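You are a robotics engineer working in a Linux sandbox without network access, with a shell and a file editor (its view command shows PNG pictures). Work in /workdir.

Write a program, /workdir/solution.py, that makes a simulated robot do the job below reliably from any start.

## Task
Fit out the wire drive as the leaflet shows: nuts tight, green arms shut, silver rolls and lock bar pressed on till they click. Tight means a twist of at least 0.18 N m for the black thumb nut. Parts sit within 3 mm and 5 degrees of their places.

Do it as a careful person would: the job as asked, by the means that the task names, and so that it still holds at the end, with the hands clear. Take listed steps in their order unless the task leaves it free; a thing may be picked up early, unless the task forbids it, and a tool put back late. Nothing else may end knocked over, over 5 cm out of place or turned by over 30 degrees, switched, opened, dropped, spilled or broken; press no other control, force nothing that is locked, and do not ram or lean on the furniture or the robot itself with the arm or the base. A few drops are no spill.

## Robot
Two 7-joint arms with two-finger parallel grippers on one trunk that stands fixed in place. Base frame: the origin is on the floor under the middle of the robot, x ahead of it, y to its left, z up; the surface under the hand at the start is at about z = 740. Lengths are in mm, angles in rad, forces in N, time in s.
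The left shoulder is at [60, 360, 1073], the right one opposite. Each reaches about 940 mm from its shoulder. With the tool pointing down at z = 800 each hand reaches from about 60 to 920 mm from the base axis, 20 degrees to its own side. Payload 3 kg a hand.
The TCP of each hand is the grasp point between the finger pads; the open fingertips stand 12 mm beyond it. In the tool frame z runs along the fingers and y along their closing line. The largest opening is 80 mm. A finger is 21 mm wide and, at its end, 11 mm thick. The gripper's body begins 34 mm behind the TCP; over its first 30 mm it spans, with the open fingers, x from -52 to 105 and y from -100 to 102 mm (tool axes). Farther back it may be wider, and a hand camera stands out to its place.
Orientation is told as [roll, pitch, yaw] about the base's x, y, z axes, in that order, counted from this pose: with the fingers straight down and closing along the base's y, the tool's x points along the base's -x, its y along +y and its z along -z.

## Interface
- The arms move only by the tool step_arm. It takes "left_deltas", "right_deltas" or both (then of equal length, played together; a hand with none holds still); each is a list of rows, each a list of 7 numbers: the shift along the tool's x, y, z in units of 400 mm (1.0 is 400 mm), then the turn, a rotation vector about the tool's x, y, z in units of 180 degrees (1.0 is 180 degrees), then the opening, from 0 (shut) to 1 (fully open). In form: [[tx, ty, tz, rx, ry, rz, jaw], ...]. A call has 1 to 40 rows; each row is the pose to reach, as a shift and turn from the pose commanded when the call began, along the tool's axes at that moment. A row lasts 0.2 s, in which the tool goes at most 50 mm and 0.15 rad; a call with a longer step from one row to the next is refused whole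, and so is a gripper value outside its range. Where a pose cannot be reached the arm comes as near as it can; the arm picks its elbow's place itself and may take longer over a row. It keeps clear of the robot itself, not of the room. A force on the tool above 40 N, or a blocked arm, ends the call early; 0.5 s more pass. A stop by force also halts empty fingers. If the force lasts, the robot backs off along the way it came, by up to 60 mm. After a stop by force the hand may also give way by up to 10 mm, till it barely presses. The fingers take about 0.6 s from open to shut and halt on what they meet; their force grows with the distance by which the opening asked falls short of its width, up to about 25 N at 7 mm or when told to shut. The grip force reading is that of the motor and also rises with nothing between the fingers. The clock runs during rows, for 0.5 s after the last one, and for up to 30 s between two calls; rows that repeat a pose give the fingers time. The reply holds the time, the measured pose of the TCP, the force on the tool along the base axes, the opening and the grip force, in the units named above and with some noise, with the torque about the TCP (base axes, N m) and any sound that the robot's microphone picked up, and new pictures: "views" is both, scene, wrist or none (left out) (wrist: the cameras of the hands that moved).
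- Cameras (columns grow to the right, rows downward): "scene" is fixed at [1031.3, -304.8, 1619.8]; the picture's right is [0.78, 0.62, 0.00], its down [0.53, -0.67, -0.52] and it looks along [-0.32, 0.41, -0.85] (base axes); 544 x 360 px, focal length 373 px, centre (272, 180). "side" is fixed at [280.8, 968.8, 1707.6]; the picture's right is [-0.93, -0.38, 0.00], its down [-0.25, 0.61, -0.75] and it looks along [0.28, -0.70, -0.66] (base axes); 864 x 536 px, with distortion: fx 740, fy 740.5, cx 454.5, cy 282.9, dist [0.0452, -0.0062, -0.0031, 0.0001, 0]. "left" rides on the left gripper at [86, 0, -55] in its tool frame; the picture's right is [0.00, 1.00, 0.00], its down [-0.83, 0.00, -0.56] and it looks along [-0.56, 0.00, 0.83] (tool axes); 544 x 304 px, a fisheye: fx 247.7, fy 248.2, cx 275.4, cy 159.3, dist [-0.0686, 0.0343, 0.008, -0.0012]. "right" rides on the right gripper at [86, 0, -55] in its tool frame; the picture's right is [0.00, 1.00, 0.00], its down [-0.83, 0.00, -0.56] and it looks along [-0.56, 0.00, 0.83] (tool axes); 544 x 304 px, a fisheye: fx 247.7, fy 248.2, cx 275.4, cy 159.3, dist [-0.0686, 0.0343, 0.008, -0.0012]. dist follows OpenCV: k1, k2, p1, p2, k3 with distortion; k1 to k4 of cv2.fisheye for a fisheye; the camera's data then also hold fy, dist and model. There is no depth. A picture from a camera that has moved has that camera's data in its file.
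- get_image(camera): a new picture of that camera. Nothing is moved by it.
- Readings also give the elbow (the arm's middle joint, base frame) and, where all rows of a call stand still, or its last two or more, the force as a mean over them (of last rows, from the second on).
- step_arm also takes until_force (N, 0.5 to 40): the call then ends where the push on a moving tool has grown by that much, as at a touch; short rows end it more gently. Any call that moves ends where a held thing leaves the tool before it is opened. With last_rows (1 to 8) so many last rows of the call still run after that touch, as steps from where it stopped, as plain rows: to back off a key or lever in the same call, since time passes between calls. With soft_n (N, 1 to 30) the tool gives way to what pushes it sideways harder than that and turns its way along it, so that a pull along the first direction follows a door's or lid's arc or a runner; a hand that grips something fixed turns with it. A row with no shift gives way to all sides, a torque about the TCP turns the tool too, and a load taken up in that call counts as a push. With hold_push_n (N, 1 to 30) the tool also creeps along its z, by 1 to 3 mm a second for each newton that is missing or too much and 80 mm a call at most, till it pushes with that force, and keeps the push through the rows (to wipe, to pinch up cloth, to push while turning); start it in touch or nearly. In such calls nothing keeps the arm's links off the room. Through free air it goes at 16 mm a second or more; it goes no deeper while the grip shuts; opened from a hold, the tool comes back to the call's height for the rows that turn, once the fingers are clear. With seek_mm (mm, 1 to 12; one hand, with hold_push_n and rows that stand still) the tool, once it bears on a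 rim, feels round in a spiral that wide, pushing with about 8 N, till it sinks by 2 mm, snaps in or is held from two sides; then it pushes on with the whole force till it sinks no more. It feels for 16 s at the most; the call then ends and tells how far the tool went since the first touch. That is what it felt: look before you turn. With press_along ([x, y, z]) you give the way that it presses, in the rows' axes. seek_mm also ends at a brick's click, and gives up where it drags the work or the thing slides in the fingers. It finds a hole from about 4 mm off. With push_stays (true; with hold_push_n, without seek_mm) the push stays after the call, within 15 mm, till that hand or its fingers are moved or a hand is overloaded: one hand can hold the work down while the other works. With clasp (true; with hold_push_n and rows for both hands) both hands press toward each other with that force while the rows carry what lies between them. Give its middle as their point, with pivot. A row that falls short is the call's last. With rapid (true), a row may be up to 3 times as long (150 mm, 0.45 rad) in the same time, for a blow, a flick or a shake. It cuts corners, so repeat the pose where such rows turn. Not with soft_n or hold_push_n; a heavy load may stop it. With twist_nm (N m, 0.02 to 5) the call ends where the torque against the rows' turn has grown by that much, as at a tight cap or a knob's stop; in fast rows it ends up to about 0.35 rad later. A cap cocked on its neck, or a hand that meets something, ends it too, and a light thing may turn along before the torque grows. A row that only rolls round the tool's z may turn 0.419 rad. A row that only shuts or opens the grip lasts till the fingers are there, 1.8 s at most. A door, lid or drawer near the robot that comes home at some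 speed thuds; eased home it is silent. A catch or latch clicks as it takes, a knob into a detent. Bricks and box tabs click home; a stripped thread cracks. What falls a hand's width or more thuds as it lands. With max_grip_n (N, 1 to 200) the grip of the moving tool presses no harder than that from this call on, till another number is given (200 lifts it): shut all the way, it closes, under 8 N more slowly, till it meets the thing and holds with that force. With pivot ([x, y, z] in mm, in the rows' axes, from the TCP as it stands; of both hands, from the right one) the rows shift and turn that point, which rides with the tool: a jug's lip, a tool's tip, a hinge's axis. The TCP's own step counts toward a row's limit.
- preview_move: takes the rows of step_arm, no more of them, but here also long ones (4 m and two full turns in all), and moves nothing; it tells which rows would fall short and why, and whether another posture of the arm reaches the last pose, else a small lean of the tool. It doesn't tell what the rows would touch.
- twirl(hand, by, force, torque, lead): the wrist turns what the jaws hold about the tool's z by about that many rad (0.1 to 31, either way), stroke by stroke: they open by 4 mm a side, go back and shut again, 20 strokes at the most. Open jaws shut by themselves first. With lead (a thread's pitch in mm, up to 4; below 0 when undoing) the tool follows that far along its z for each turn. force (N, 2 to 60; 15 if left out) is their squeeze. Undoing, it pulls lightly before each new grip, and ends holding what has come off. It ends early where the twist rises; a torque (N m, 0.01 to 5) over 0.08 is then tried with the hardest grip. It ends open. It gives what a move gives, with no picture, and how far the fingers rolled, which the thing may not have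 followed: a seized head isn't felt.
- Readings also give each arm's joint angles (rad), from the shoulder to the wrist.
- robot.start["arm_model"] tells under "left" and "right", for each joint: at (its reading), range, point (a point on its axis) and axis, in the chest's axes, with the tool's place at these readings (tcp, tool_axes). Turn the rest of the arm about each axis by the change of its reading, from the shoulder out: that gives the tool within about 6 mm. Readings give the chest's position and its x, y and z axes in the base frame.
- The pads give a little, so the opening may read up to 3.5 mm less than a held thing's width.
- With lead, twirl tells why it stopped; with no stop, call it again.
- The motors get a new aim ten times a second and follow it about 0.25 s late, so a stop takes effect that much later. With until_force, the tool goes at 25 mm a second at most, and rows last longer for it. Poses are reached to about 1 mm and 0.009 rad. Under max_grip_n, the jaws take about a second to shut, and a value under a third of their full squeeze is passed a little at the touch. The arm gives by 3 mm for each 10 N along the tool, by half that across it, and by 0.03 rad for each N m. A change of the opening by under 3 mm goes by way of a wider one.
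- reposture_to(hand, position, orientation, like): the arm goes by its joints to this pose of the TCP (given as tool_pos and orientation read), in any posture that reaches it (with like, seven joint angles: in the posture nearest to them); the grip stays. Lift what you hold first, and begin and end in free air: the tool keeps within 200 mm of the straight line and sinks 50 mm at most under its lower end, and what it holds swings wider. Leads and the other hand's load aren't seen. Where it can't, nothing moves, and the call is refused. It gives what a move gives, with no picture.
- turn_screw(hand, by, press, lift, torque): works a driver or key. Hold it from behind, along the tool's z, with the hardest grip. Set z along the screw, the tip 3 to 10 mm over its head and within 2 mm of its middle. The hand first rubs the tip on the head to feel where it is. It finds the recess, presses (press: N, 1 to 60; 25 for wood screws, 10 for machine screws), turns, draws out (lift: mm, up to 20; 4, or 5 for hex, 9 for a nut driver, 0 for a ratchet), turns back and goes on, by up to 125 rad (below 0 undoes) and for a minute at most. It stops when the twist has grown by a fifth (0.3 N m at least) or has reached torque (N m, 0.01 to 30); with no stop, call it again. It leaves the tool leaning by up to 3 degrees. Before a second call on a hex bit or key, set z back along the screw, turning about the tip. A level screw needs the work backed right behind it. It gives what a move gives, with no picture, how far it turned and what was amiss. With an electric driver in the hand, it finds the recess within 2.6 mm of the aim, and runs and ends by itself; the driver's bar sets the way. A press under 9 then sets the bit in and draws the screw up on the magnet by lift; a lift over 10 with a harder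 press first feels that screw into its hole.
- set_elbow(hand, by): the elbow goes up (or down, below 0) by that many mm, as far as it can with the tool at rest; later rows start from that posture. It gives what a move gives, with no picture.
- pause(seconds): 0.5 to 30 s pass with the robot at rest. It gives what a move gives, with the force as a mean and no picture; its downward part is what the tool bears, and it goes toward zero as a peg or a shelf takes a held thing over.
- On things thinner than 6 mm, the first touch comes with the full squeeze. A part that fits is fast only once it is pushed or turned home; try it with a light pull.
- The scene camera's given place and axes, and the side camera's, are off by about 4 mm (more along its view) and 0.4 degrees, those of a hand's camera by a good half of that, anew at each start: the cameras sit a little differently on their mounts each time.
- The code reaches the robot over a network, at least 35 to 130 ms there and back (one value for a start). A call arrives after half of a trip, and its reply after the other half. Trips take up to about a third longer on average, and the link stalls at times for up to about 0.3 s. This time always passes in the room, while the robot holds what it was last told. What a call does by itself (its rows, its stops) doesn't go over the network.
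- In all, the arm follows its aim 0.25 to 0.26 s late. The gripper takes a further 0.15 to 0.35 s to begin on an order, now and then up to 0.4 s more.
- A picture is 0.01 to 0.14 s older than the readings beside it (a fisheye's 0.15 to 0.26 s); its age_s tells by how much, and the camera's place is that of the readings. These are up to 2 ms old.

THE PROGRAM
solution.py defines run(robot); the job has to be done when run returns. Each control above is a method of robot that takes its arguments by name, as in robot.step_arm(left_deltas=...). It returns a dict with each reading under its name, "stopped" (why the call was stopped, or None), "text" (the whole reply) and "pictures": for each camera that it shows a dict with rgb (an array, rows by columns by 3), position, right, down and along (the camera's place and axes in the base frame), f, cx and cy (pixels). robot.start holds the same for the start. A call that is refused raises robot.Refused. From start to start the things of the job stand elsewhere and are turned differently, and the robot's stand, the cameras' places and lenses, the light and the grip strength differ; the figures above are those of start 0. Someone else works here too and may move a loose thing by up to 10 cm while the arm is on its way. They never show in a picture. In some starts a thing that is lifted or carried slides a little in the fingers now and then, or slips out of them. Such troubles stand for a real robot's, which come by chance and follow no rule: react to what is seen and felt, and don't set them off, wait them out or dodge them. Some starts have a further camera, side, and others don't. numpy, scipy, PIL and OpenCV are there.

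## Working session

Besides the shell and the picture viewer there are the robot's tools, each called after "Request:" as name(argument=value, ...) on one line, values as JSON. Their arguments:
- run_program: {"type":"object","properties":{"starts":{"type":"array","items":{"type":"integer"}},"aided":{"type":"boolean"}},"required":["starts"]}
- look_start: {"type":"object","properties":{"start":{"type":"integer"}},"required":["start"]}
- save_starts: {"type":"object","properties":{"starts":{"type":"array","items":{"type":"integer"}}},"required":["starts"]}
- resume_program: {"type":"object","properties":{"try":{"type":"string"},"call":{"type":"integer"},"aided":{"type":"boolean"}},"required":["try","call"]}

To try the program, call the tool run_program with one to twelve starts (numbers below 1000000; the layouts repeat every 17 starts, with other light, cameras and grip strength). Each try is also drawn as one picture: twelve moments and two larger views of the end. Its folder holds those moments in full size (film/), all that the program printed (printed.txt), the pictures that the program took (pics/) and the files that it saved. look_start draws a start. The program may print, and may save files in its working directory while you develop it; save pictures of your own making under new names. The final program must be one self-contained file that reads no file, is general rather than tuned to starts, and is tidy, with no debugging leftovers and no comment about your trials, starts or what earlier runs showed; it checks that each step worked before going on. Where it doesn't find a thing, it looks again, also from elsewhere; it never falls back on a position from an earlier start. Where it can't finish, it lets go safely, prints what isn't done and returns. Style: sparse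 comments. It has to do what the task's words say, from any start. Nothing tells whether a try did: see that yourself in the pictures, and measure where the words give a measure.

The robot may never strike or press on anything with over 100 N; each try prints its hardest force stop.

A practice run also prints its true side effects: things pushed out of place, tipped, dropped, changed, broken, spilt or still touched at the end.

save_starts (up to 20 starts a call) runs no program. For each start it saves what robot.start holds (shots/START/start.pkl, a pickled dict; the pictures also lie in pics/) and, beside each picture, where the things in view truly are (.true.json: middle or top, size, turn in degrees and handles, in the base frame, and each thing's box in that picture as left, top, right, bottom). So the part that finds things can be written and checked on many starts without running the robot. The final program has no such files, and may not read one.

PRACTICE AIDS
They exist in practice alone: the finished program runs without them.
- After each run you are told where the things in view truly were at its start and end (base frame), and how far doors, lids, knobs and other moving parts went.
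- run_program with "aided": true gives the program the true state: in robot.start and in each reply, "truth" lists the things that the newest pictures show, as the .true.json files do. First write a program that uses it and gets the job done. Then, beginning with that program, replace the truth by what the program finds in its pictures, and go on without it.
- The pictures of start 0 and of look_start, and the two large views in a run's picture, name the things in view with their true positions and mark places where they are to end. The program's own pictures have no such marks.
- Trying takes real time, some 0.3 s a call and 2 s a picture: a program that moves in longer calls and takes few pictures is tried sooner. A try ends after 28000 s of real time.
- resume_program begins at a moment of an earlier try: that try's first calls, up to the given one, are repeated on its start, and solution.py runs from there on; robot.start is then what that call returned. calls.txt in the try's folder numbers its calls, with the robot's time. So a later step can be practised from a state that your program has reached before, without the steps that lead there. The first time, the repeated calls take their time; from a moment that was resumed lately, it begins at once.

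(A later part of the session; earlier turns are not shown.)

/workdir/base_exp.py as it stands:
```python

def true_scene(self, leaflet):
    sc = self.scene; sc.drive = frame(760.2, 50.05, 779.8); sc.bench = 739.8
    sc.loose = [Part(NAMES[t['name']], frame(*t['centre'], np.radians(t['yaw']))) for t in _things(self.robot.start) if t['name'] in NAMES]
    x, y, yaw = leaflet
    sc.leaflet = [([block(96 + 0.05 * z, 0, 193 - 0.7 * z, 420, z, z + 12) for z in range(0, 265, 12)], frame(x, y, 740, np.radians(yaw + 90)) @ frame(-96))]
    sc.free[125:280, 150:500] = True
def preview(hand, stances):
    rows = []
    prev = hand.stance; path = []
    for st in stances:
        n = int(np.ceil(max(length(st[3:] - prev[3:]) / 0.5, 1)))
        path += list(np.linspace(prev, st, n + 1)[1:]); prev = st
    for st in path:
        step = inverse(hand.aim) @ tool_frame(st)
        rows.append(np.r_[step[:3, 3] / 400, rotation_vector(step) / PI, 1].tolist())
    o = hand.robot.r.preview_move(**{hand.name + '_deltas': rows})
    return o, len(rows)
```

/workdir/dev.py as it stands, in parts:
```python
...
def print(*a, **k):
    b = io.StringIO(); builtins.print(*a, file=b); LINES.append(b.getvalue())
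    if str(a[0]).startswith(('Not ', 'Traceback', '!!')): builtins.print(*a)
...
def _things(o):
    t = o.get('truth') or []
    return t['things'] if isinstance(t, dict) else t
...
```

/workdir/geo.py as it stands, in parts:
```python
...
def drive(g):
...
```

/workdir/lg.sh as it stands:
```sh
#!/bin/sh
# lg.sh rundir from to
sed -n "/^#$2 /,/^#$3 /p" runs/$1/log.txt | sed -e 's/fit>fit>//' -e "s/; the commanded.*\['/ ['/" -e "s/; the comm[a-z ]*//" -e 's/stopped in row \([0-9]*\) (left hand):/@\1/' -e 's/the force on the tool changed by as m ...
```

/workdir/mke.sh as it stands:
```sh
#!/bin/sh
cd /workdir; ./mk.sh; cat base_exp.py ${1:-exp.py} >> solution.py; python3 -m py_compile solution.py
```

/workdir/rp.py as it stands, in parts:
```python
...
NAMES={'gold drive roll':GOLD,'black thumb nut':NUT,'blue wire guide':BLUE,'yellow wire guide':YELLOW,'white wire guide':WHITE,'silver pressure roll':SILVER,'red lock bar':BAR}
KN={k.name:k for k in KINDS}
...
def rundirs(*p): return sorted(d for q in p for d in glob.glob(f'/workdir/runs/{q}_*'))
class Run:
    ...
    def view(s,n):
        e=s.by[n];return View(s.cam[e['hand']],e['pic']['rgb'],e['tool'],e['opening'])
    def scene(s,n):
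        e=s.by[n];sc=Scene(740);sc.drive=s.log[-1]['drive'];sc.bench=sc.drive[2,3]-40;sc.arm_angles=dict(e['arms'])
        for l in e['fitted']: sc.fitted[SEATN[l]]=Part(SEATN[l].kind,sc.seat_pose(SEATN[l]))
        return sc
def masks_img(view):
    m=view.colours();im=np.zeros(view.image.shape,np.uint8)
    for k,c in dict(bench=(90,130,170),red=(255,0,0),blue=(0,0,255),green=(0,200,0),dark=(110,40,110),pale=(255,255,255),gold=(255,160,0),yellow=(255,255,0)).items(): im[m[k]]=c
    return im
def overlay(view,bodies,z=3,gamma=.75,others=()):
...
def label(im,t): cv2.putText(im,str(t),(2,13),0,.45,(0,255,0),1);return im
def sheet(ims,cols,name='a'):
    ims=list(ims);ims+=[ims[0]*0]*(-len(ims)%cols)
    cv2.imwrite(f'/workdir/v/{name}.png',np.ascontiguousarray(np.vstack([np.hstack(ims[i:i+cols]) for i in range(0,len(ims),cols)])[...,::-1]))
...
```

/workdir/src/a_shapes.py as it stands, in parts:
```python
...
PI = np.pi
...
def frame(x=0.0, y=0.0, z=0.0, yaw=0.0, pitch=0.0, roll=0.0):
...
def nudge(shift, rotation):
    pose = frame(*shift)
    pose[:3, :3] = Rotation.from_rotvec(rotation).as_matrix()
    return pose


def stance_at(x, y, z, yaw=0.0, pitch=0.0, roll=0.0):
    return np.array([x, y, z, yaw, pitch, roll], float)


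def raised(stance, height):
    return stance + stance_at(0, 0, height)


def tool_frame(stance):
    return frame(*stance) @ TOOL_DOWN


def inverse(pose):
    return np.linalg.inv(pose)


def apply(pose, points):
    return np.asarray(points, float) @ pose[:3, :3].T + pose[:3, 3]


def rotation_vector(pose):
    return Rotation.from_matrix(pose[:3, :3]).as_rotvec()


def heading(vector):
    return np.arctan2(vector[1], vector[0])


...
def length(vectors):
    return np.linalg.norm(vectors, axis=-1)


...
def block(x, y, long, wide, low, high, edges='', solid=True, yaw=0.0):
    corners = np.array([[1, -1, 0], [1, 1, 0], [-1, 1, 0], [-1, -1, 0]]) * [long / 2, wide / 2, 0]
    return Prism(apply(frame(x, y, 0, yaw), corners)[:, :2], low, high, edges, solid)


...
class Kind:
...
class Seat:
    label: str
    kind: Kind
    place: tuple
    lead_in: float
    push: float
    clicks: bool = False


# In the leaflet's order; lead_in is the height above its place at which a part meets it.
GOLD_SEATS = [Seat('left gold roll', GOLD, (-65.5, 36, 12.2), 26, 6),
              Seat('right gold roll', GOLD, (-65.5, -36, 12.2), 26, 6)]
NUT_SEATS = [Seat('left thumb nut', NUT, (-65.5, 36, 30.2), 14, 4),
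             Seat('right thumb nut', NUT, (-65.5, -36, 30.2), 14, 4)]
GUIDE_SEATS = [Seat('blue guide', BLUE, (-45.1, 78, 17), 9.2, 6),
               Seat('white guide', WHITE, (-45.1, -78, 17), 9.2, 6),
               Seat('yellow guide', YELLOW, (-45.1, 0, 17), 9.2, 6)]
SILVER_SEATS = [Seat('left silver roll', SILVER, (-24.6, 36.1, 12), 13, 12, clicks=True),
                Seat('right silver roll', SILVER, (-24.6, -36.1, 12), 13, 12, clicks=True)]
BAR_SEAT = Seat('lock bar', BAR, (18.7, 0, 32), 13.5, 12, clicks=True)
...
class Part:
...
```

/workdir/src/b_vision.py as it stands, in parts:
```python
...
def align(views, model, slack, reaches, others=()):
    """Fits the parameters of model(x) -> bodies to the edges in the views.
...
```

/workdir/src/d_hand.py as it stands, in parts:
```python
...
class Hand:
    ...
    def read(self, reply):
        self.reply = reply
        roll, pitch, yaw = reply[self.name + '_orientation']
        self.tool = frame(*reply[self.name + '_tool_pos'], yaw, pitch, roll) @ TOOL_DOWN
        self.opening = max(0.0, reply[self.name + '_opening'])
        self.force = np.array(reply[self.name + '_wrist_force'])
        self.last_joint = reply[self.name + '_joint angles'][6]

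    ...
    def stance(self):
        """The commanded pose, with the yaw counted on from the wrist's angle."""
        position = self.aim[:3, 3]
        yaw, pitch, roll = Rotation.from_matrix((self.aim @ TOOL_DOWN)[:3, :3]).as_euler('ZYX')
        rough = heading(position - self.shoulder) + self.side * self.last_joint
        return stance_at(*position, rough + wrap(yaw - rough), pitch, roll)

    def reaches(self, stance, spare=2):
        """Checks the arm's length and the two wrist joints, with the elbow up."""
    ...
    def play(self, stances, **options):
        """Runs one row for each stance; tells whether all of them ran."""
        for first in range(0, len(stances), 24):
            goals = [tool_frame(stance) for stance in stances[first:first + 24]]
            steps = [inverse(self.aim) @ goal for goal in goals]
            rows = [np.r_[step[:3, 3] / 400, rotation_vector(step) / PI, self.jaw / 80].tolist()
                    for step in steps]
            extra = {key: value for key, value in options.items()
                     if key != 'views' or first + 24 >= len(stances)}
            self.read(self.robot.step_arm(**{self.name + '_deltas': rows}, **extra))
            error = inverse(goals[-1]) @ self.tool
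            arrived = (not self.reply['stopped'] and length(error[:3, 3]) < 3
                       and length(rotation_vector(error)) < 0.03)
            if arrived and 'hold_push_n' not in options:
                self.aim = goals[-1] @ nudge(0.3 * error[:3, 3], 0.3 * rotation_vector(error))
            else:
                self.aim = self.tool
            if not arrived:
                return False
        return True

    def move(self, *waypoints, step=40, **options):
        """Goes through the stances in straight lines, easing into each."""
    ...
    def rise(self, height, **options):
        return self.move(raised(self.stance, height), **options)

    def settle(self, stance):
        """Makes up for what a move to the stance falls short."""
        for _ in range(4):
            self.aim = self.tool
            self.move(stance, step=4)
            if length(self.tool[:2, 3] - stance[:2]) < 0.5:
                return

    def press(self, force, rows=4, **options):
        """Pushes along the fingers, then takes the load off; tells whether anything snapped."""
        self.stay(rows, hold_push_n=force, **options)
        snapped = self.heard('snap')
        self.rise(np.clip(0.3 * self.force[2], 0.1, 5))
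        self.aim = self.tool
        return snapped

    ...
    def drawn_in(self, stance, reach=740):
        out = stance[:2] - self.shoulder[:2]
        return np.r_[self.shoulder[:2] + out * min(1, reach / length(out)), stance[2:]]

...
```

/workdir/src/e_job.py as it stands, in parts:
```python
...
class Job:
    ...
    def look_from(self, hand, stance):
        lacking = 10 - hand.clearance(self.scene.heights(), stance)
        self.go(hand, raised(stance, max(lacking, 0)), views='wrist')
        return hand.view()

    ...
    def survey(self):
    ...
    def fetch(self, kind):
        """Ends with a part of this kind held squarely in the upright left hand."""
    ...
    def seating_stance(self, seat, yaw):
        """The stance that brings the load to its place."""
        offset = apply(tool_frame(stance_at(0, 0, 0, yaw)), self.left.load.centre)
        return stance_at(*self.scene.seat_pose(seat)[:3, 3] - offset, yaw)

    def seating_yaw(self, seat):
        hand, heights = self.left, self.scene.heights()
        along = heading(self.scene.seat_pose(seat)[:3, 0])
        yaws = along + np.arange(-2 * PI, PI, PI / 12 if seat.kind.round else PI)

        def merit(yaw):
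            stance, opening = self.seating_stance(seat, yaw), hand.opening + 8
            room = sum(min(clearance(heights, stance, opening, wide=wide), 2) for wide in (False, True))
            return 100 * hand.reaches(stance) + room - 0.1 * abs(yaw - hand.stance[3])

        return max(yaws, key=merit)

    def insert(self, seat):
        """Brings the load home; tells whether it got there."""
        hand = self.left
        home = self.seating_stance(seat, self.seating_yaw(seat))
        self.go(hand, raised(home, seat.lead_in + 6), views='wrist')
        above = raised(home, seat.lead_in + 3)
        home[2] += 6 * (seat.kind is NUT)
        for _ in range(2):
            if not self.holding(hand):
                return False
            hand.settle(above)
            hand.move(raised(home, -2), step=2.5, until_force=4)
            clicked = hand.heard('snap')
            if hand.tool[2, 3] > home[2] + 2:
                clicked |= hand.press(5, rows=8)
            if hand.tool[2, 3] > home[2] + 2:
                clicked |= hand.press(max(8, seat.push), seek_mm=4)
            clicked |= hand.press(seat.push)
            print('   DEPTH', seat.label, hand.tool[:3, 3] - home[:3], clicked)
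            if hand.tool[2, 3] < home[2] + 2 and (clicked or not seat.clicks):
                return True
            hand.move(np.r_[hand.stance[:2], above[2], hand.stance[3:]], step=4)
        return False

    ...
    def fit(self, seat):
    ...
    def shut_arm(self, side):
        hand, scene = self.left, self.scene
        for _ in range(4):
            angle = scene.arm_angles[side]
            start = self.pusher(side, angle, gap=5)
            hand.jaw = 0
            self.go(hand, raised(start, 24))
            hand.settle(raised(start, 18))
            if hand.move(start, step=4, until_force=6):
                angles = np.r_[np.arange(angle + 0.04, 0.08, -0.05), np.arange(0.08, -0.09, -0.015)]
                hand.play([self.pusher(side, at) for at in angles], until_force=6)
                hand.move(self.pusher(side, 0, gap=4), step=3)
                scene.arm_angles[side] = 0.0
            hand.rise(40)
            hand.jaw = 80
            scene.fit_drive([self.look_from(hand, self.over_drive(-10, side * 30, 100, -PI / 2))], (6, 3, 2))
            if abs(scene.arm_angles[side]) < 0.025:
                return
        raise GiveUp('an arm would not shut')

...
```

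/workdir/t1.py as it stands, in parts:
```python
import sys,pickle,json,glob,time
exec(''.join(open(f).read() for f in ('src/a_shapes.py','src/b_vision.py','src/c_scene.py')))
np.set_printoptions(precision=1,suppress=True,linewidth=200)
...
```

```bash
cd /workdir && for r in 38 41 42 43; do echo == $r; grep -nE "DRIVE" runs/021_start$r/log.txt | cut -c1-130; done; ./lg.sh 021_start38 159 176; echo; ./lg.sh 021_start42 153 170; echo; ./lg.sh 021_start43 172 185
```

```text
== 38
3:   DRIVE [758.21, 45.8, 786.15] 0.0005 {1: 44.9, -1: 45.4} share 0.88 mount [86.4, -0.3, -53.9]
10:   DRIVE [760.16, 50.18, 779.31] 0.002 {1: 45.0, -1: 45.0} share 0.88 mount [83.24, 1.23, -48.54]
24:   DRIVE [760.16, 50.18, 779.31] 0.002 {1: 45.1, -1: 45.1} share 0.83 mount [85.11, 1.68, -51.73]
174:   DRIVE [760.16, 50.18, 779.31] 0.002 {1: 0.1, -1: 45.3} share 0.85 mount [83.24, 1.23, -48.54]
182:   DRIVE [760.16, 50.18, 779.31] 0.002 {1: 0.6, -1: 0.0} share 0.71 mount [83.24, 1.23, -48.54]
== 41
3:   DRIVE [761.53, 49.02, 779.17] -0.0045 {1: 45.0, -1: 44.9} share 0.85 mount [86.4, -0.5, -53.8]
10:   DRIVE [760.17, 50.36, 779.54] 0.0021 {1: 45.2, -1: 45.0} share 0.84 mount [88.37, 0.39, -53.97]
24:   DRIVE [760.17, 50.36, 779.54] 0.0021 {1: 44.9, -1: 45.3} share 0.89 mount [91.55, 1.12, -60.4]
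173:   DRIVE [760.17, 50.36, 779.54] 0.0021 {1: -0.0, -1: 45.0} share 0.85 mount [88.37, 0.39, -53.97]
185:   DRIVE [760.17, 50.36, 779.54] 0.0021 {1: 0.0, -1: -0.1} share 0.83 mount [88.37, 0.39, -53.97]
== 42
3:   DRIVE [761.67, 49.53, 778.79] -0.0013 {1: 44.9, -1: 45.0} share 0.84 mount [85.9, 0.0, -54.2]
10:   DRIVE [760.39, 49.91, 780.64] 0.0018 {1: 45.0, -1: 45.1} share 0.85 mount [86.6, 1.31, -57.14]
24:   DRIVE [760.39, 49.91, 780.64] 0.0018 {1: 45.0, -1: 45.0} share 0.86 mount [85.89, -0.76, -56.41]
186:   DRIVE [760.39, 49.91, 780.64] 0.0018 {1: 0.1, -1: 45.3} share 0.83 mount [86.6, 1.31, -57.14]
195:   DRIVE [760.39, 49.91, 780.64] 0.0018 {1: 0.2, -1: 0.2} share 0.82 mount [86.6, 1.31, -57.14]
== 43
3:   DRIVE [759.63, 47.34, 777.75] 0.0031 {1: 44.9, -1: 45.1} share 0.89 mount [85.4, -0.8, -53.9]
10:   DRIVE [760.32, 49.63, 781.77] -0.0046 {1: 45.1, -1: 44.9} share 0.85 mount [84.36, 2.27, -58.02]
24:   DRIVE [760.32, 49.63, 781.77] -0.0046 {1: 45.0, -1: 45.1} share 0.90 mount [84.43, -1.39, -56.69]
201:   DRIVE [760.32, 49.63, 781.77] -0.0046 {1: -0.1, -1: 44.5} share 0.85 mount [84.36, 2.27, -58.02]
212:   DRIVE [760.32, 49.63, 781.77] -0.0046 {1: 0.1, -1: 0.2} share 0.84 mount [84.36, 2.27, -58.02]
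#159 675 r fetch>confirm>look_from>go>park  p[429.6, -521.6, 997.9] o[0.003, 0.002, 0.0] j48.4 F[0.3, -0.3, 0.0]  
#160 680 l fetch>confirm>look_from>go {views: wrist} p[610.6, -165.1, 819.0] o[0.002, -0.004, -0.873] j55.7 F[-1.0, 0.7, -1.4]  
   SAW silver [ 611.1 -164.6] s0.96 e[0.1 0.4] | lock [ 796.6 -130.4] s0.94 e[-0.4 -0.4] -1d
#161 684 l fetch>pick>go  p[611.0, -165.8, 773.4] o[0.002, -0.004, -0.873] j55.7 F[-0.3, -1.1, -0.6]  
#162 686 l fetch>pick>move {until_force: 6} p[610.9, -164.3, 753.8] o[0.002, -0.004, -0.873] j55.7 F[0.3, 0.9, -0.7]  
#163 687 l fetch>pick>set_jaw>stay {views: wrist} p[610.6, -164.3, 754.0] o[0.004, -0.004, -0.873] j38.6 F[-0.9, -0.5, -0.6]  
#164 691 l insert>go {views: wrist} p[735.3, 13.9, 818.7] o[0.0, 0.004, -0.52] j38.6 F[-0.5, -0.1, -0.9]  
   HELD silver pressure roll off(tool) [-0.   0.4 -1. ] tilt 0
#165 692 l insert>settle>move  p[735.0, 14.9, 816.7] o[0.0, 0.004, -0.52] j38.6 F[-0.3, 0.0, -1.3]  
#166 693 l insert>settle>move  p[735.3, 14.0, 815.4] o[0.002, -0.009, -0.52] j38.6 F[-0.7, -0.4, -1.8]  
#167 694 l insert>move {until_force: 4} p[735.4, 14.1, 809.9] o[0.0, -0.009, -0.52] j38.6 F[1.0, 0.0, -0.2] @4 touch
#168 696 l insert>press>stay {hold_push_n: 5} p[735.4, 14.2, 809.7] o[-0.004, -0.009, -0.521] j38.6 F[-1.3, 0.9, 3.2]  
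#169 697 l insert>press>rise>move  p[735.4, 14.2, 809.8] o[-0.002, -0.009, -0.521] j38.6 F[0.0, -0.3, 3.0]  
#170 709 l insert>press>stay {hold_push_n: 12, seek_mm: 4} p[736.4, 14.7, 807.0] o[-0.085, -0.007, -0.518] j38.5 F[-1.7, 1.7, 1.8] @4 it sank and bears again, or is held from two sides [the left tool 
#171 710 l insert>press>rise>move  p[736.6, 14.8, 807.0] o[-0.086, -0.005, -0.518] j38.5 F[-3.0, 1.7, -0.5]  
#172 711 l insert>press>stay {hold_push_n: 12} p[736.9, 15.0, 806.7] o[-0.093, -0.007, -0.518] j38.5 F[-7.8, 5.8, 10.4]  
#173 712 l insert>press>rise>move  p[736.9, 15.0, 806.7] o[-0.093, -0.007, -0.518] j38.5 F[-4.3, 4.1, 6.2]  
   DEPTH right silver roll [1.8 0.7 6.7] False
#174 713 l insert>move  p[737.3, 14.3, 812.0] o[-0.084, -0.009, -0.516] j38.5 F[1.0, -0.4, -0.9]  
#175 714 l insert>settle>move  p[735.2, 14.2, 817.0] o[-0.004, -0.002, -0.524] j38.5 F[-0.9, 0.3, -1.1]  
#176 716 l insert>move {until_force: 4} p[735.4, 13.5, 809.8] o[-0.002, 0.006, -0.526] j38.5 F[0.6, -0.4, 0.4] @5 touch

#153 678 l fetch>pick>set_jaw>stay {views: wrist} p[590.0, -115.7, 755.2] o[0.0, 0.0, -0.346] j38.6 F[0.0, -0.4, -0.2]  
#154 682 l insert>go {views: wrist} p[737.8, 84.9, 825.8] o[-0.005, -0.002, -0.263] j38.6 F[-0.6, 2.3, 8.7]  
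   HELD silver pressure roll off(tool) [ 1.1 -0.1  1.2] tilt 0
#155 684 l insert>settle>move  p[737.7, 85.1, 825.5] o[-0.018, -0.009, -0.263] j38.6 F[0.6, 0.0, 20.2]  
#156 685 l insert>settle>move  p[738.0, 85.1, 825.6] o[-0.008, -0.003, -0.258] j38.6 F[0.1, 1.7, 32.6]  
#157 686 l insert>settle>move  p[736.8, 83.6, 822.4] o[-0.012, -0.004, -0.26] j38.6 F[-0.1, -1.0, -2.0] @3 the force on the tool passed its limit at 43 N (the readings are from after the  
#158 688 l insert>settle>move  p[737.7, 87.5, 819.4] o[0.0, 0.0, -0.258] j38.6 F[0.4, -0.2, -1.0]  
#159 689 l insert>move {until_force: 4} p[736.3, 85.9, 810.7] o[-0.002, 0.0, -0.257] j38.6 F[-0.3, -0.1, -0.3] @7 touch
#160 692 l insert>press>stay {hold_push_n: 5} p[736.3, 86.1, 810.6] o[-0.007, -0.002, -0.257] j38.6 F[1.7, -1.0, 5.6]  
#161 692 l insert>press>rise>move  p[736.2, 86.1, 810.6] o[-0.007, -0.002, -0.255] j38.6 F[1.3, -2.5, 1.4]  
#162 710 l insert>press>stay {hold_push_n: 12, seek_mm: 4} p[738.5, 85.0, 808.9] o[-0.021, 0.01, -0.25] j38.6 F[0.4, -0.3, 6.9]  [the left tool went since the first touch: [1.8, -0.9, -1.5]]
#163 710 l insert>press>rise>move  p[738.4, 85.3, 809.1] o[-0.019, 0.01, -0.25] j38.6 F[1.4, -1.6, 4.6]  
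#164 712 l insert>press>stay {hold_push_n: 12} p[738.9, 85.0, 808.8] o[-0.023, 0.011, -0.25] j38.6 F[-2.2, -0.2, 10.9]  
#165 713 l insert>press>rise>move  p[738.6, 85.0, 809.0] o[-0.02, 0.011, -0.25] j38.6 F[0.1, 0.0, 5.9]  
   DEPTH left silver roll [ 3.1 -1.   7.8] False
#166 714 l insert>move  p[738.8, 85.5, 814.6] o[-0.012, 0.01, -0.25] j38.6 F[0.1, 0.5, -0.7]  
#167 715 l insert>settle>move  p[735.2, 86.1, 817.1] o[-0.007, 0.0, -0.258] j38.6 F[0.7, 0.8, -1.8]  
#168 716 l insert>move {until_force: 4} p[736.6, 85.8, 810.7] o[-0.009, 0.0, -0.258] j38.6 F[-0.5, 0.3, 1.1] @5 touch
#169 719 l insert>press>stay {hold_push_n: 5} p[736.5, 85.8, 810.9] o[-0.004, 0.0, -0.262] j38.6 F[2.0, 0.3, 4.9]  
#170 720 l insert>press>rise>move  p[736.4, 85.9, 810.9] o[-0.004, -0.002, -0.26] j38.6 F[3.4, -1.8, 1.4]  

#172 701 l insert>move {until_force: 4} p[738.4, 85.7, 825.6] o[-0.014, -0.005, -0.529] j38.5 F[-0.8, -0.1, 0.9] @3 touch
#173 703 l insert>press>stay {hold_push_n: 5} p[739.0, 85.7, 825.4] o[-0.017, -0.007, -0.529] j38.5 F[0.4, 1.1, 4.9]  
#174 704 l insert>press>rise>move  p[738.4, 85.7, 825.5] o[-0.016, -0.005, -0.529] j38.5 F[0.4, 0.6, 1.9]  
#175 721 l insert>press>stay {hold_push_n: 12, seek_mm: 4} p[738.2, 88.2, 825.2] o[-0.018, -0.005, -0.527] j38.5 F[0.7, 1.6, 4.7]  [the left tool went since the first touch: [-0.6, 2.3, -0.1]]
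#176 722 l insert>press>rise>move  p[737.7, 87.7, 825.4] o[-0.021, -0.005, -0.525] j38.5 F[1.8, 1.4, 3.7]  
#177 723 l insert>press>stay {hold_push_n: 12} p[738.2, 87.7, 825.0] o[-0.026, -0.009, -0.525] j38.5 F[1.8, 0.9, 9.2]  
#178 724 l insert>press>rise>move  p[738.1, 87.7, 825.1] o[-0.022, -0.007, -0.526] j38.5 F[0.2, 0.6, 6.8]  
   DEPTH left silver roll [ 2.2  1.9 22.4] False
#179 725 l insert>move  p[739.0, 86.6, 824.7] o[-0.031, -0.01, -0.527] j38.5 F[-0.5, 1.3, 16.2]  
#180 726 l insert>settle>move  p[738.2, 85.7, 825.9] o[-0.005, -0.007, -0.527] j38.5 F[-0.2, 2.7, 26.5]  
#181 727 l insert>settle>move  p[738.2, 85.6, 825.7] o[-0.01, -0.007, -0.527] j38.8 F[3.7, 1.7, 35.7]  
#182 728 l insert>settle>move  p[739.0, 86.1, 825.4] o[-0.007, -0.007, -0.527] j38.6 F[0.8, 0.2, 0.2] @2 the force on the tool passed its limit at 44 N (the readings are from after the  
#183 729 l insert>settle>move  p[738.2, 86.5, 824.9] o[-0.007, -0.009, -0.525] j38.8 F[3.2, 1.9, 8.7]  
#184 730 l insert>move {until_force: 4} p[737.7, 86.5, 825.3] o[-0.005, -0.004, -0.526] j38.8 F[0.1, 2.0, 1.8] @3 touch
#185 732 l insert>press>stay {hold_push_n: 5} p[737.0, 86.7, 825.7] o[-0.002, 0.0, -0.524] j38.8 F[2.4, 1.8, 4.1]  
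```

```bash
cd /workdir && ./lg.sh 021_start44 14 42 190; ./lg.sh 021_start40 32 42 190;  ./lg.sh 021_start39 219 223 190
```

```text
#14 73 r survey>search>look_from>go {views: wrist} p[761.2, -150.3, 939.9] o[-0.004, -0.004, 0.004] j80.0 F[0.1, -0.2, -0.4]  
   SAW lock [ 898.4 -193. ] s0.94 e[0.4 0. ] 1d
== FIT left gold roll
#15 78 r fetch>confirm>look_from>go>park  p[428.4, -521.0, 999.2] o[0.005, 0.0, -0.005] j80.0 F[-0.1, 0.4, -0.6]  
#16 81 l fetch>confirm>look_from>go {views: wrist} p[701.9, 258.2, 818.5] o[0.0, 0.003, -0.869] j55.1 F[0.3, -0.1, 0.6]  
   SAW gold [703.1 257.9] s0.96 e[ 0.1 -0.1] | thumb [803.4 347.6] s0.86 e[0.4 0.6] | yellow [734.6 332.7] s0.78 e[0.6 0.7] 6d
#17 84 l fetch>pick>go  p[703.1, 257.5, 773.8] o[0.0, 0.005, -0.868] j55.1 F[0.4, 0.1, -0.6]  
#18 86 l fetch>pick>move {until_force: 6} p[702.7, 258.8, 753.8] o[-0.004, -0.002, -0.876] j55.1 F[0.0, -0.4, -0.3]  
#19 88 l fetch>pick>set_jaw>stay {views: wrist} p[703.0, 258.1, 754.4] o[-0.001, 0.0, -0.875] j38.5 F[0.2, 0.1, 0.1]  
#20 91 l insert>go {views: wrist} p[693.8, 87.5, 834.3] o[0.0, 0.001, -1.293] j0.1 F[0.4, 0.3, 0.3] @13 the held thing left the tool
!! EVENT 20 insert>go [694.  88. 834.] @13 the held thing left the tool[(gold drive roll, [700.0, 209.0, 746.0], -115.0, 0), (gold drive roll, [670.0, 341.0, 746.0], -106.0, 0)]
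#21 94 l fetch>confirm>look_from>go {views: wrist} p[671.6, 342.7, 819.1] o[-0.003, -0.003, -0.876] j55.1 F[-0.2, 0.0, -0.6]  
   SAW gold [670.1 341.2] s0.98 e[0.1 0.2] | blue [814.  400.9] s0.90 e[1.  0.9] -8d | thumb [803.3 347.8] s0.89 e[0.3 0.8] | yellow [729.5 332.6] s0.74 e[-4.5  0.6] 37d
#22 96 l fetch>pick>go  p[670.8, 341.6, 773.8] o[-0.003, -0.003, -0.878] j55.1 F[-0.6, 0.2, 0.0]  
#23 98 l fetch>pick>move {until_force: 6} p[670.3, 341.5, 753.8] o[0.0, 0.005, -0.876] j55.1 F[-0.5, -0.2, 0.1]  
#24 99 l fetch>pick>set_jaw>stay {views: wrist} p[670.2, 341.4, 753.9] o[0.0, 0.005, -0.876] j38.5 F[-0.3, -0.3, -0.9]  
#25 103 l insert>go {views: wrist} p[695.1, 85.9, 832.4] o[0.0, -0.002, -1.309] j38.5 F[-0.1, 0.0, -0.8]  
   HELD gold drive roll off(tool) [ 0.3 -0.1  0.1] tilt 0
#26 104 l insert>settle>move  p[695.2, 86.1, 828.8] o[0.0, -0.002, -1.309] j38.5 F[0.2, -0.1, -0.9]  
#27 105 l insert>settle>move  p[694.1, 86.7, 829.8] o[0.0, -0.002, -1.309] j38.5 F[0.4, 0.2, -0.4]  
#28 106 l insert>settle>move  p[694.2, 85.7, 828.4] o[0.0, 0.007, -1.3] j38.5 F[-0.7, 0.3, 0.0]  
#29 106 l insert>settle>move  p[695.4, 86.3, 829.3] o[0.0, -0.002, -1.309] j38.5 F[-0.1, 0.5, -1.6]  
#30 110 l insert>move {until_force: 4} p[694.9, 86.5, 800.6] o[0.0, -0.002, -1.309] j38.5 F[-0.4, -0.9, -1.6] @13 touch
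#31 111 l insert>press>stay {hold_push_n: 6} p[695.1, 86.3, 799.8] o[0.0, 0.002, -1.309] j38.5 F[-6.4, 0.7, 5.8]  
#32 112 l insert>press>rise>move  p[695.1, 86.3, 799.8] o[0.0, 0.0, -1.309] j38.5 F[-4.3, 0.9, 1.8]  
   DEPTH left gold roll [ 0.4  0.1 -0.3] False
#33 114 l release>set_jaw>stay  p[695.0, 86.4, 799.8] o[0.0, -0.002, -1.309] j46.8 F[0.0, -0.2, -0.8]  
#34 115 l release>rise>move  p[695.8, 86.6, 839.3] o[0.0, -0.002, -1.309] j46.8 F[0.3, 0.2, 0.0]  
#35 116 l view>stay {views: wrist} p[695.7, 86.3, 839.2] o[0.0, 0.0, -1.309] j46.8 F[-0.5, 0.2, 0.0]  
== FIT right gold roll
#36 119 l fetch>search>look_from>go {views: wrist} p[630.8, 300.3, 939.1] o[0.005, -0.004, -0.003] j46.8 F[-0.2, -0.6, 0.1]  
   SAW white [734.7 332.6] s0.76 ? | thumb [803.2 347.6] s0.75 e[0.2 0.6] | thumb [802.  263.5] s0.73 e[-1.   0.5]
#37 123 l fetch>search>look_from>go {views: wrist} p[770.6, 299.4, 939.4] o[-0.004, -0.002, -0.004] j46.8 F[0.0, -0.7, 0.0]  
   SAW yellow [734.4 332.9] s0.94 e[0.4 0.9] -4d | white [850.  278.8] s0.88 e[ 1.  -0.2] 1d | blue [813.3 400.6] s0.87 e[0.3 0.6] -2d | thumb [803.1 263.1] s0.86 e[0.1 0.1] | thumb [803.6 3
#38 127 l fetch>search>look_from>go>park  p[430.1, 519.0, 998.2] o[-0.004, -0.002, -0.002] j46.8 F[-0.3, -0.8, 0.0]  
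#39 131 r fetch>search>look_from>go {views: wrist} p[630.9, -150.5, 940.7] o[0.005, 0.002, -0.005] j80.0 F[0.1, -0.3, 0.4]  
   SAW silver [ 660.5 -279.5] s0.98 e[-0.5 -0.5] | silver [ 621.5 -128.5] s0.96 e[-0.5 -0.5]
#40 134 r fetch>search>look_from>go {views: wrist} p[759.3, -150.1, 940.7] o[0.005, 0.0, -0.005] j80.0 F[0.5, -0.1, 0.2]  
   SAW lock [ 897.6 -193.3] s0.94 e[-0.4 -0.3] 0d
#41 137 r fetch>search>look_from>go {views: wrist} p[761.6, -319.6, 940.5] o[0.003, 0.002, -0.004] j80.0 F[0.5, 1.2, -0.2]  
   SAW lock [ 897.2 -193.7] s0.93 e[-0.8 -0.7] 0d
#42 140 r fetch>search>look_from>go {views: wrist} p[631.7, -321.8, 939.2] o[0.002, 0.004, 0.005] j80.0 F[-0.5, -0.4, 1.2]  
#32 106 l fetch>pick>move {until_force: 6} p[712.7, 237.8, 754.1] o[0.002, 0.002, -1.05] j55.3 F[0.3, -0.3, 0.8]  
#33 108 l fetch>pick>set_jaw>stay {views: wrist} p[712.7, 237.8, 754.1] o[0.002, 0.002, -1.05] j38.3 F[-0.7, 0.2, 0.0]  
#34 112 l insert>go {views: wrist} p[695.5, 13.6, 832.5] o[0.004, 0.0, -1.562] j38.3 F[0.4, 0.3, -1.6]  
!! SLID 34 gold drive roll off(tool) [-0.7 -0.6  4.9] tilt 0
#35 112 l insert>settle>move  p[694.6, 14.3, 829.3] o[-0.004, 0.005, -1.573] j38.3 F[0.0, 0.3, -1.4]  
#36 113 l insert>settle>move  p[693.8, 13.7, 829.0] o[-0.002, -0.007, -1.572] j38.3 F[0.3, 0.1, -1.2]  
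#37 114 l insert>settle>move  p[695.3, 13.9, 829.7] o[0.004, 0.002, -1.564] j38.3 F[-0.3, -0.2, -1.4]  
#38 115 l insert>settle>move  p[695.4, 14.0, 829.9] o[0.004, 0.0, -1.564] j38.3 F[0.7, -0.2, -0.6]  
#39 117 l insert>move {until_force: 4} p[694.5, 14.3, 814.6] o[0.002, 0.002, -1.572] j38.3 F[0.1, 0.0, -1.2] @8 touch
#40 120 l insert>press>stay {hold_push_n: 5} p[694.7, 14.1, 806.5] o[0.002, 0.004, -1.572] j38.3 F[-1.5, 4.0, 1.4]  
#41 120 l insert>press>rise>move  p[694.6, 14.1, 806.4] o[0.002, 0.004, -1.571] j38.3 F[-2.3, 3.3, 0.1]  
#42 127 l insert>press>stay {hold_push_n: 8, seek_mm: 4} p[693.7, 14.5, 805.1] o[0.011, -0.004, -1.574] j38.3 F[0.9, -0.7, 0.4] @4 it sank and bears again, or is held from two sides [the lef
#219 834 r fetch>pick>move {until_force: 6} p[835.4, -212.3, 755.0] o[0.0, 0.002, 1.799] j35.6 F[-0.3, -0.3, 0.9]  
#220 835 r fetch>pick>set_jaw>stay {views: wrist} p[834.7, -211.9, 754.0] o[0.0, 0.002, 1.797] j21.6 F[-0.7, 0.2, -0.4]  
#221 838 r fetch>bring_closer>go {views: wrist} p[626.3, -151.4, 763.6] o[0.0, 0.0, 1.805] j21.2 F[0.5, -1.2, 2.6]  
!! SLID 221 red lock bar off(tool) [ 2.1 -0.3  8.2] tilt 3
#222 839 r fetch>bring_closer>move {until_force: 3} p[626.1, -151.4, 763.4] o[0.0, 0.0, 1.803] j21.2 F[-0.2, 0.1, 0.6] stopped in row 2 (right hand): touch
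#223 841 r fetch>bring_closer>release>set_jaw>stay  p[626.3, -151.4, 763.4] o[0.0, 0.0, 1.803] j31.4 F[-0.4, 0.3, -0.1]  
```

```bash
cd /workdir && cat > t11.py <<'EOF'
from rp import *
ims=[]
for r,ns in (('021_start40',(33,34,55,56)),('021_start39',(220,221)),('021_start44',(19,20)),('020_start27',(67,68))):
    R=Run(r)
    for n in ns:
        v=R.view(n); ims.append(label(cv2.resize((255*(v.image/255)**.75).astype(np.uint8)[90:290,150:400],None,fx=1.5,fy=1.5,interpolation=cv2.INTER_CUBIC),f'{r} {n}'))
sheet(ims,4)
EOF
python3 t11.py
```

```text
Traceback (most recent call last):
  File "/workdir/t11.py", line 6, in <module>
    v=R.view(n); ims.append(label(cv2.resize((255*(v.image/255)**.75).astype(np.uint8)[90:290,150:400],None,fx=1.5,fy=1.5,interpolation=cv2.INTER_CUBIC),f'{r} {n}'))
  File "/workdir/rp.py", line 17, in view
    e=s.by[n];return View(s.cam[e['hand']],e['pic']['rgb'],e['tool'],e['opening'])
      ~~~~^^^
KeyError: 55
```

```bash
cd /workdir && cat > t11.py <<'EOF'
from rp import *
ims=[]
for r,ns in (('021_start40',(33,34,56)),('021_start39',(220,221)),('021_start44',(19,20)),('020_start27',(67,))):
    R=Run(r)
    for n in ns:
        v=R.view(n); ims.append(label(cv2.resize((255*(v.image/255)**.75).astype(np.uint8)[90:290,150:400],None,fx=1.4,fy=1.4,interpolation=cv2.INTER_CUBIC),f'{r} {n}'))
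sheet(ims,4)
R=Run('021_start44');ims=[]
for n in (36,37):
    v=R.view(n);ims+=[v.image.astype(np.uint8),masks_img(v)]
sheet(ims,2,'b')
EOF
python3 t11.py
```

```text
(no output)
```

View /workdir/v/a.png

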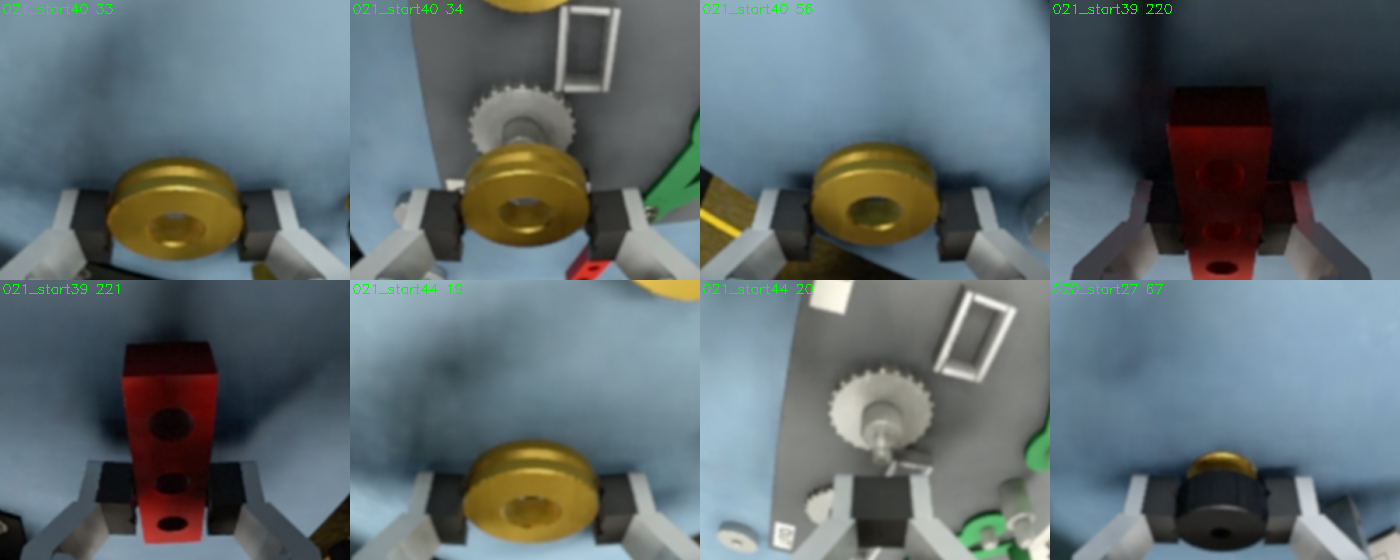

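View /workdir/v/b.png

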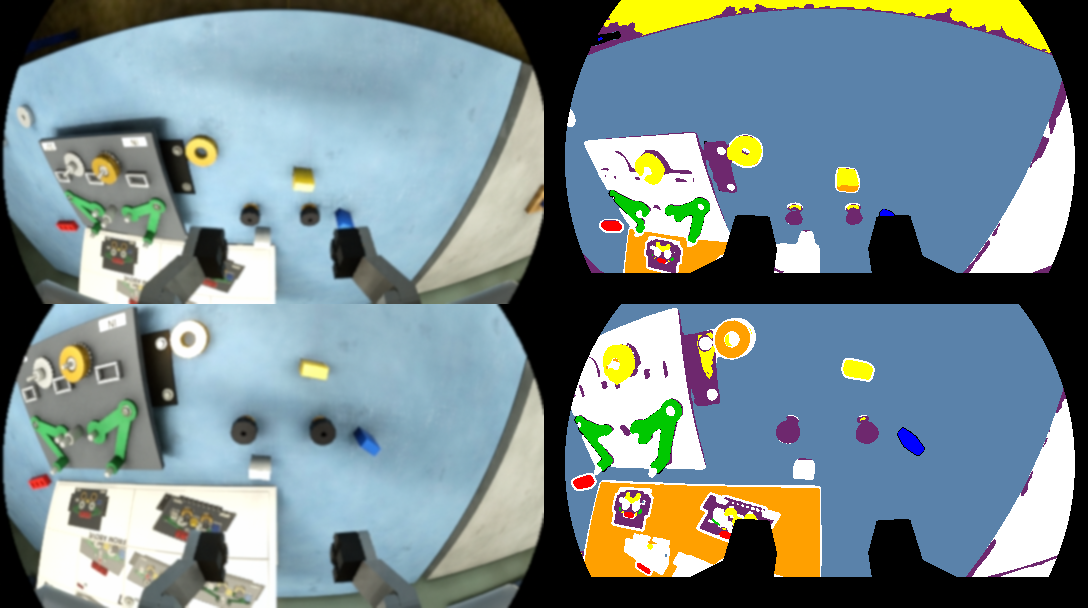

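```bash
cd /workdir && cat > t12.py <<'EOF'
from rp import *
def measure_load(view, load):
    down = -view.tool[2, :3]
    fits = []
    for slide in (0, -3, 3, 6, 9):
        def model(x):
            pose = frame(pitch=x[3]) @ load.pose
            pose[:3, 3] = load.centre + [x[0], x[1], 0] + (slide + x[2]) * down
            return [(load.kind.shapes, view.tool @ pose)]
        x, share = align([view], model, np.array([0.7, 0.7, 3, 0.04]), (5, 3, 2))
        fits.append((share - 0.005 * abs(slide), x, inverse(view.tool) @ model(x)[0][1]))
    return max(fits, key=lambda fit: fit[0])
import collections
E=collections.defaultdict(list);ims=[]
for d in rundirs('020','021'):
    R=Run(d)
    for e in R.log:
        if not e['load']: continue
        k=KN[e['load'][0]];load=Part(k,e['load'][1]);v=R.view(e['n'])
        est=apply(v.tool,load.centre)
        T=[t for t in e['truth'] if NAMES.get(t['name']) is k and length(est-t['centre'])<20]
        if not T or e['opening']<5: continue
        sh,x,pose=measure_load(v,load)
        tr=apply(inverse(v.tool),T[0]['centre'])
        err=pose[:3,3]-tr; e0=load.centre-tr
        tilt=np.degrees(np.arccos((v.tool@pose)[2,2].clip(-1,1)))
        E[k.name].append(np.r_[e0,err,tilt-T[0]['tilt'],sh])
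        if length(e0)>2.6 or length(err)>2.6 or T[0]['tilt']>3 or tilt>4 or sh<.5:
            print(d[-11:],e['n'],k.name,'prior',e0,'fit',err,'tilt %.0f/%d'%(tilt,T[0]['tilt']),'share %.2f'%sh)
            ims.append(label(overlay(v,[(k.shapes,v.tool@pose)],2)[240:560,400:700].copy(),d[-2:]+' %d'%e['n']))
for k,a in E.items():
    a=np.array(a);print(k,len(a),'med',np.median(a,0),'mad',1.48*np.median(abs(a-np.median(a,0)),0))
sheet(ims[:18],6)
EOF
time python3 t12.py
```

```text
020_start24 100 yellow guide prior [ 1.09 -0.43  0.01] fit [ 1.19 -0.53 -2.31] tilt 1/0 share 0.84
020_start24 179 lock bar prior [ 1.91  0.59 -1.19] fit [ 0.98  0.37 -2.78] tilt 0/1 share 0.83
020_start30 106 yellow guide prior [0.02 0.02 1.87] fit [-5.25  0.04  4.54] tilt 0/0 share 0.17
020_start33 103 yellow guide prior [ 0.51 -0.25  3.52] fit [ 0.52 -0.25  3.52] tilt 0/2 share 0.18
021_start34 56 thumb nut prior [-0.23 -0.38  0.99] fit [-0.83 -0.41 -1.82] tilt 1/0 share 0.46
021_start34 248 silver roll prior [ 0.38 -0.12  1.13] fit [ 0.18  0.35 -4.35] tilt 1/21 share 0.43
021_start34 276 silver roll prior [0.75 0.04 1.23] fit [ 0.59 -0.34 -4.5 ] tilt 0/22 share 0.34
021_start38 213 silver roll prior [ 0.32 -0.28  0.59] fit [-0.32 -0.08  0.71] tilt 5/15 share 0.59
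021_start38 221 silver roll prior [ 0.64  0.06 -2.61] fit [-0.05  0.14 -0.18] tilt 1/0 share 0.62
021_start38 244 silver roll prior [ 0.46  0.35 -0.81] fit [-0.24  0.44  1.52] tilt 9/12 share 0.59
021_start39 221 lock bar prior [-2.14  0.31 -8.15] fit [-0.91  0.28  1.06] tilt 0/3 share 0.83
021_start40 34 gold roll prior [ 0.68  0.56 -4.85] fit [-0.15  0.52  0.35] tilt 1/0 share 0.79
021_start40 56 gold roll prior [ 0.01  0.12 -5.36] fit [-0.77  0.04  0.59] tilt 2/1 share 0.88
021_start41 222 silver roll prior [2.14 0.09 0.77] fit [2.09 0.14 3.89] tilt 0/12 share 0.42
021_start41 250 silver roll prior [0.17 0.31 1.17] fit [0.01 0.03 5.33] tilt 2/15 share 0.36
021_start41 277 silver roll prior [-0.4   0.21  0.87] fit [-0.68  0.49  0.79] tilt 6/5 share 0.87
021_start42 111 white guide prior [1.02 0.66 0.06] fit [ 1.11  0.33 -2.8 ] tilt 1/1 share 0.82
021_start42 237 silver roll prior [-1.66  0.49 -0.54] fit [-1.83  0.94 -0.21] tilt 2/4 share 0.93
021_start43 99 blue guide prior [-0.05  0.16 -2.27] fit [-0.03  0.76 -3.48] tilt 1/1 share 0.93
021_start43 115 white guide prior [ 0.4   0.31 -1.01] fit [ 0.27  0.46 -2.59] tilt 1/0 share 0.75
021_start43 123 white guide prior [ 0.23  0.27 -2.07] fit [ 0.22 -0.   -3.66] tilt 1/1 share 0.79
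021_start43 137 yellow guide prior [-0.1   0.   -1.77] fit [-0.38  0.42 -2.65] tilt 0/1 share 0.97
021_start43 167 silver roll prior [ 0.02 -0.44 -1.86] fit [ 0.09 -0.21 -2.64] tilt 1/0 share 0.88
021_start43 200 silver roll prior [-0.7  -0.15 -1.96] fit [-0.52 -0.   -2.62] tilt 1/0 share 0.74
021_start43 253 silver roll prior [-0.54  0.38  0.53] fit [ 0.44  0.63 -2.41] tilt 8/16 share 0.60
021_start43 261 silver roll prior [ 0.02  0.43 -2.37] fit [ 0.17  0.69 -2.67] tilt 1/0 share 0.80
021_start43 283 silver roll prior [-0.   -0.31 -1.87] fit [-0.15 -0.02 -2.27] tilt 9/10 share 0.81
021_start45 195 silver roll prior [2.13 0.09 0.39] fit [1.91 0.38 3.63] tilt 0/14 share 0.46
gold roll 37 med [-0.25  0.06  0.35 -0.36  0.16  0.14  1.1   0.85] mad [0.41 0.31 0.79 0.47 0.36 0.65 0.53 0.04]
thumb nut 41 med [ 0.04 -0.08  0.49 -0.08  0.21 -0.17  2.11  0.76] mad [0.41 0.32 0.64 0.36 0.34 0.55 0.89 0.08]
blue guide 17 med [-0.45  0.15  0.29 -0.52  0.35 -0.5  -0.23  0.93] mad [0.53 0.42 0.64 0.51 0.35 0.74 0.64 0.05]
white guide 21 med [ 0.19 -0.09  0.43  0.21 -0.07 -1.01  0.37  0.93] mad [0.54 0.21 0.28 0.51 0.44 0.65 1.13 0.09]
yellow guide 19 med [ 0.02  0.    0.55 -0.23  0.22 -0.3   0.25  0.97] mad [0.68 0.58 0.48 0.56 0.53 0.92 0.92 0.05]
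silver roll 73 med [-0.08  0.05  0.47 -0.31  0.31  0.11  0.98  0.78] mad [0.6  0.35 0.5  0.54 0.4  0.68 1.15 0.15]
lock bar 16 med [-0.31  0.09  0.67 -0.58  0.15 -0.01  1.4   1.  ] mad [0.62 0.42 0.53 0.33 0.33 0.47 0.72 0.  ]
real	1m53.659s
user	1m42.207s
sys	0m1.016s
```

```bash
cd /workdir && python3 - <<'EOF'
p='src/a_shapes.py'; s=open(p).read()
s=s.replace("""    push: float
    clicks: bool = False
""","""    push: float
    clicks: bool = False
    hand_yaw: float = PI / 2
""")
s=s.replace("""(-24.6, 36.1, 12), 13, 12, clicks=True)""","""(-24.6, 36.1, 12), 13, 12, True, 0)""").replace("""(-24.6, -36.1, 12), 13, 12, clicks=True)""","""(-24.6, -36.1, 12), 13, 12, True, 0)""")
open(p,'w').write(s)
p='src/d_hand.py'; s=open(p).read()
a=s.index("    def settle(self"); b=s.index("    def press(self")
s=s[:a]+s[b:]
s=s.replace("nudge(0.3 * error[:3, 3], 0.3 * rotation_vector(error))","nudge(0.2 * error[:3, 3], 0.2 * rotation_vector(error))")
open(p,'w').write(s)
p='src/e_job.py'; s=open(p).read()
a=s.index("    def seating_yaw(self"); b=s.index("    def insert(self")
s=s[:a]+'''    def seating_yaw(self, seat):
        hand = self.left
        yaws = heading(self.scene.drive[:3, 0]) + seat.hand_yaw + np.array([-PI, 0])
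        return min(yaws, key=lambda yaw: abs(yaw - hand.stance[3]) - 9 * hand.reaches(self.seating_stance(seat, yaw)))

'''+s[b:]
s=s.replace("            hand.settle(above)\n","").replace("            hand.settle(raised(start, 18))\n","")
open(p,'w').write(s)
EOF
cat > drops.py <<'EOF'

def do(self):
    self.survey()
    sc = self.scene; hand = self.left; r = self.robot
    rng = np.random.default_rng(int(r.start['left_tool_pos'][0] * 10))
    junk = []
    order = [GOLD_SEATS[0], NUT_SEATS[0], GUIDE_SEATS[0], GUIDE_SEATS[1], NUT_SEATS[1], GUIDE_SEATS[2], SILVER_SEATS[0], BAR_SEAT]
    for seat in order:
        CTX[0] = 'fetch'
        try: self.fetch(seat.kind)
        except GiveUp as e: print('!! ', e); continue
        before = [t['centre'] for t in _things(r.get_image(camera='scene')) if NAMES.get(t['name']) is seat.kind]
        home = self.seating_stance(seat, self.seating_yaw(seat))
        goal = raised(home, seat.lead_in + 10)
        start = hand.stance; top = max(goal[2], sc.bench + 95)
        hand.move(np.r_[start[:2], top, start[3:]])
        a = hand.stance; b = np.r_[goal[:2], top, a[3:]]
        f = rng.uniform(0.15, 0.5) if rng.random() < 0.55 else rng.uniform(0.5, 0.9)
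        n = int(length(b[:2] - a[:2]) / 22) + 2
        st = list(np.linspace(a, b, n)[1:]) + [b] * 3
        rows = [np.r_[(s := inverse(hand.aim) @ tool_frame(q))[:3, 3] / 400, rotation_vector(s) / PI, 0 if i < f * n - 2 else 1].tolist() for i, q in enumerate(st)]
        hand.load = None
        hand.read(r.step_arm(left_deltas=rows)); hand.aim = hand.tool; hand.jaw = 80
        hand.rise(60); r.pause(seconds=2)
        T = [t for t in _things(r.get_image(camera='scene')) + _things(r.get_image(camera='left')) if NAMES.get(t['name']) is seat.kind and all(length(np.subtract(t['centre'], c)) > 2 for c in before)]
        if not T: print('!! lost', seat.kind.name); continue
        t = T[0]; c = np.array(t['centre'])
        print('!! DROP', seat.kind.name, '%.2f' % f, t['centre'], t['yaw'], t['tilt'])
        sc.leaflet = sc.leaflet; junk.append(([block(0, 0, 40, 40, -20, 16)], frame(*c)))
        CTX[0] = 'drop ' + seat.kind.name + ' %d %d %d' % tuple(c)
        if c[2] < 700: continue
        sc.fitted[len(junk)] = Part(Kind('junk', 'x', (30, 30, 30), [block(0, 0, 34, 34, -10, 14)], 0), frame(*c))
        h = self.left if c[1] > -40 else self.right
        h.jaw = 80
        for yaw in (1.2, 0, -1.4, -2.8):
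            s = h.drawn_in(stance_at(*c[:2], c[2] + 70, h.side * yaw), 770)
            if h.reaches(s): self.look_from(h, s)
        s = h.drawn_in(stance_at(*c[:2] + [0, -70 * h.side], c[2] + 80, -1.57 * h.side), 770)
        if h.reaches(s): self.look_from(h, s)
Job.do = do
EOF
./mke.sh drops.py
```

```text
1333 solution.py
```

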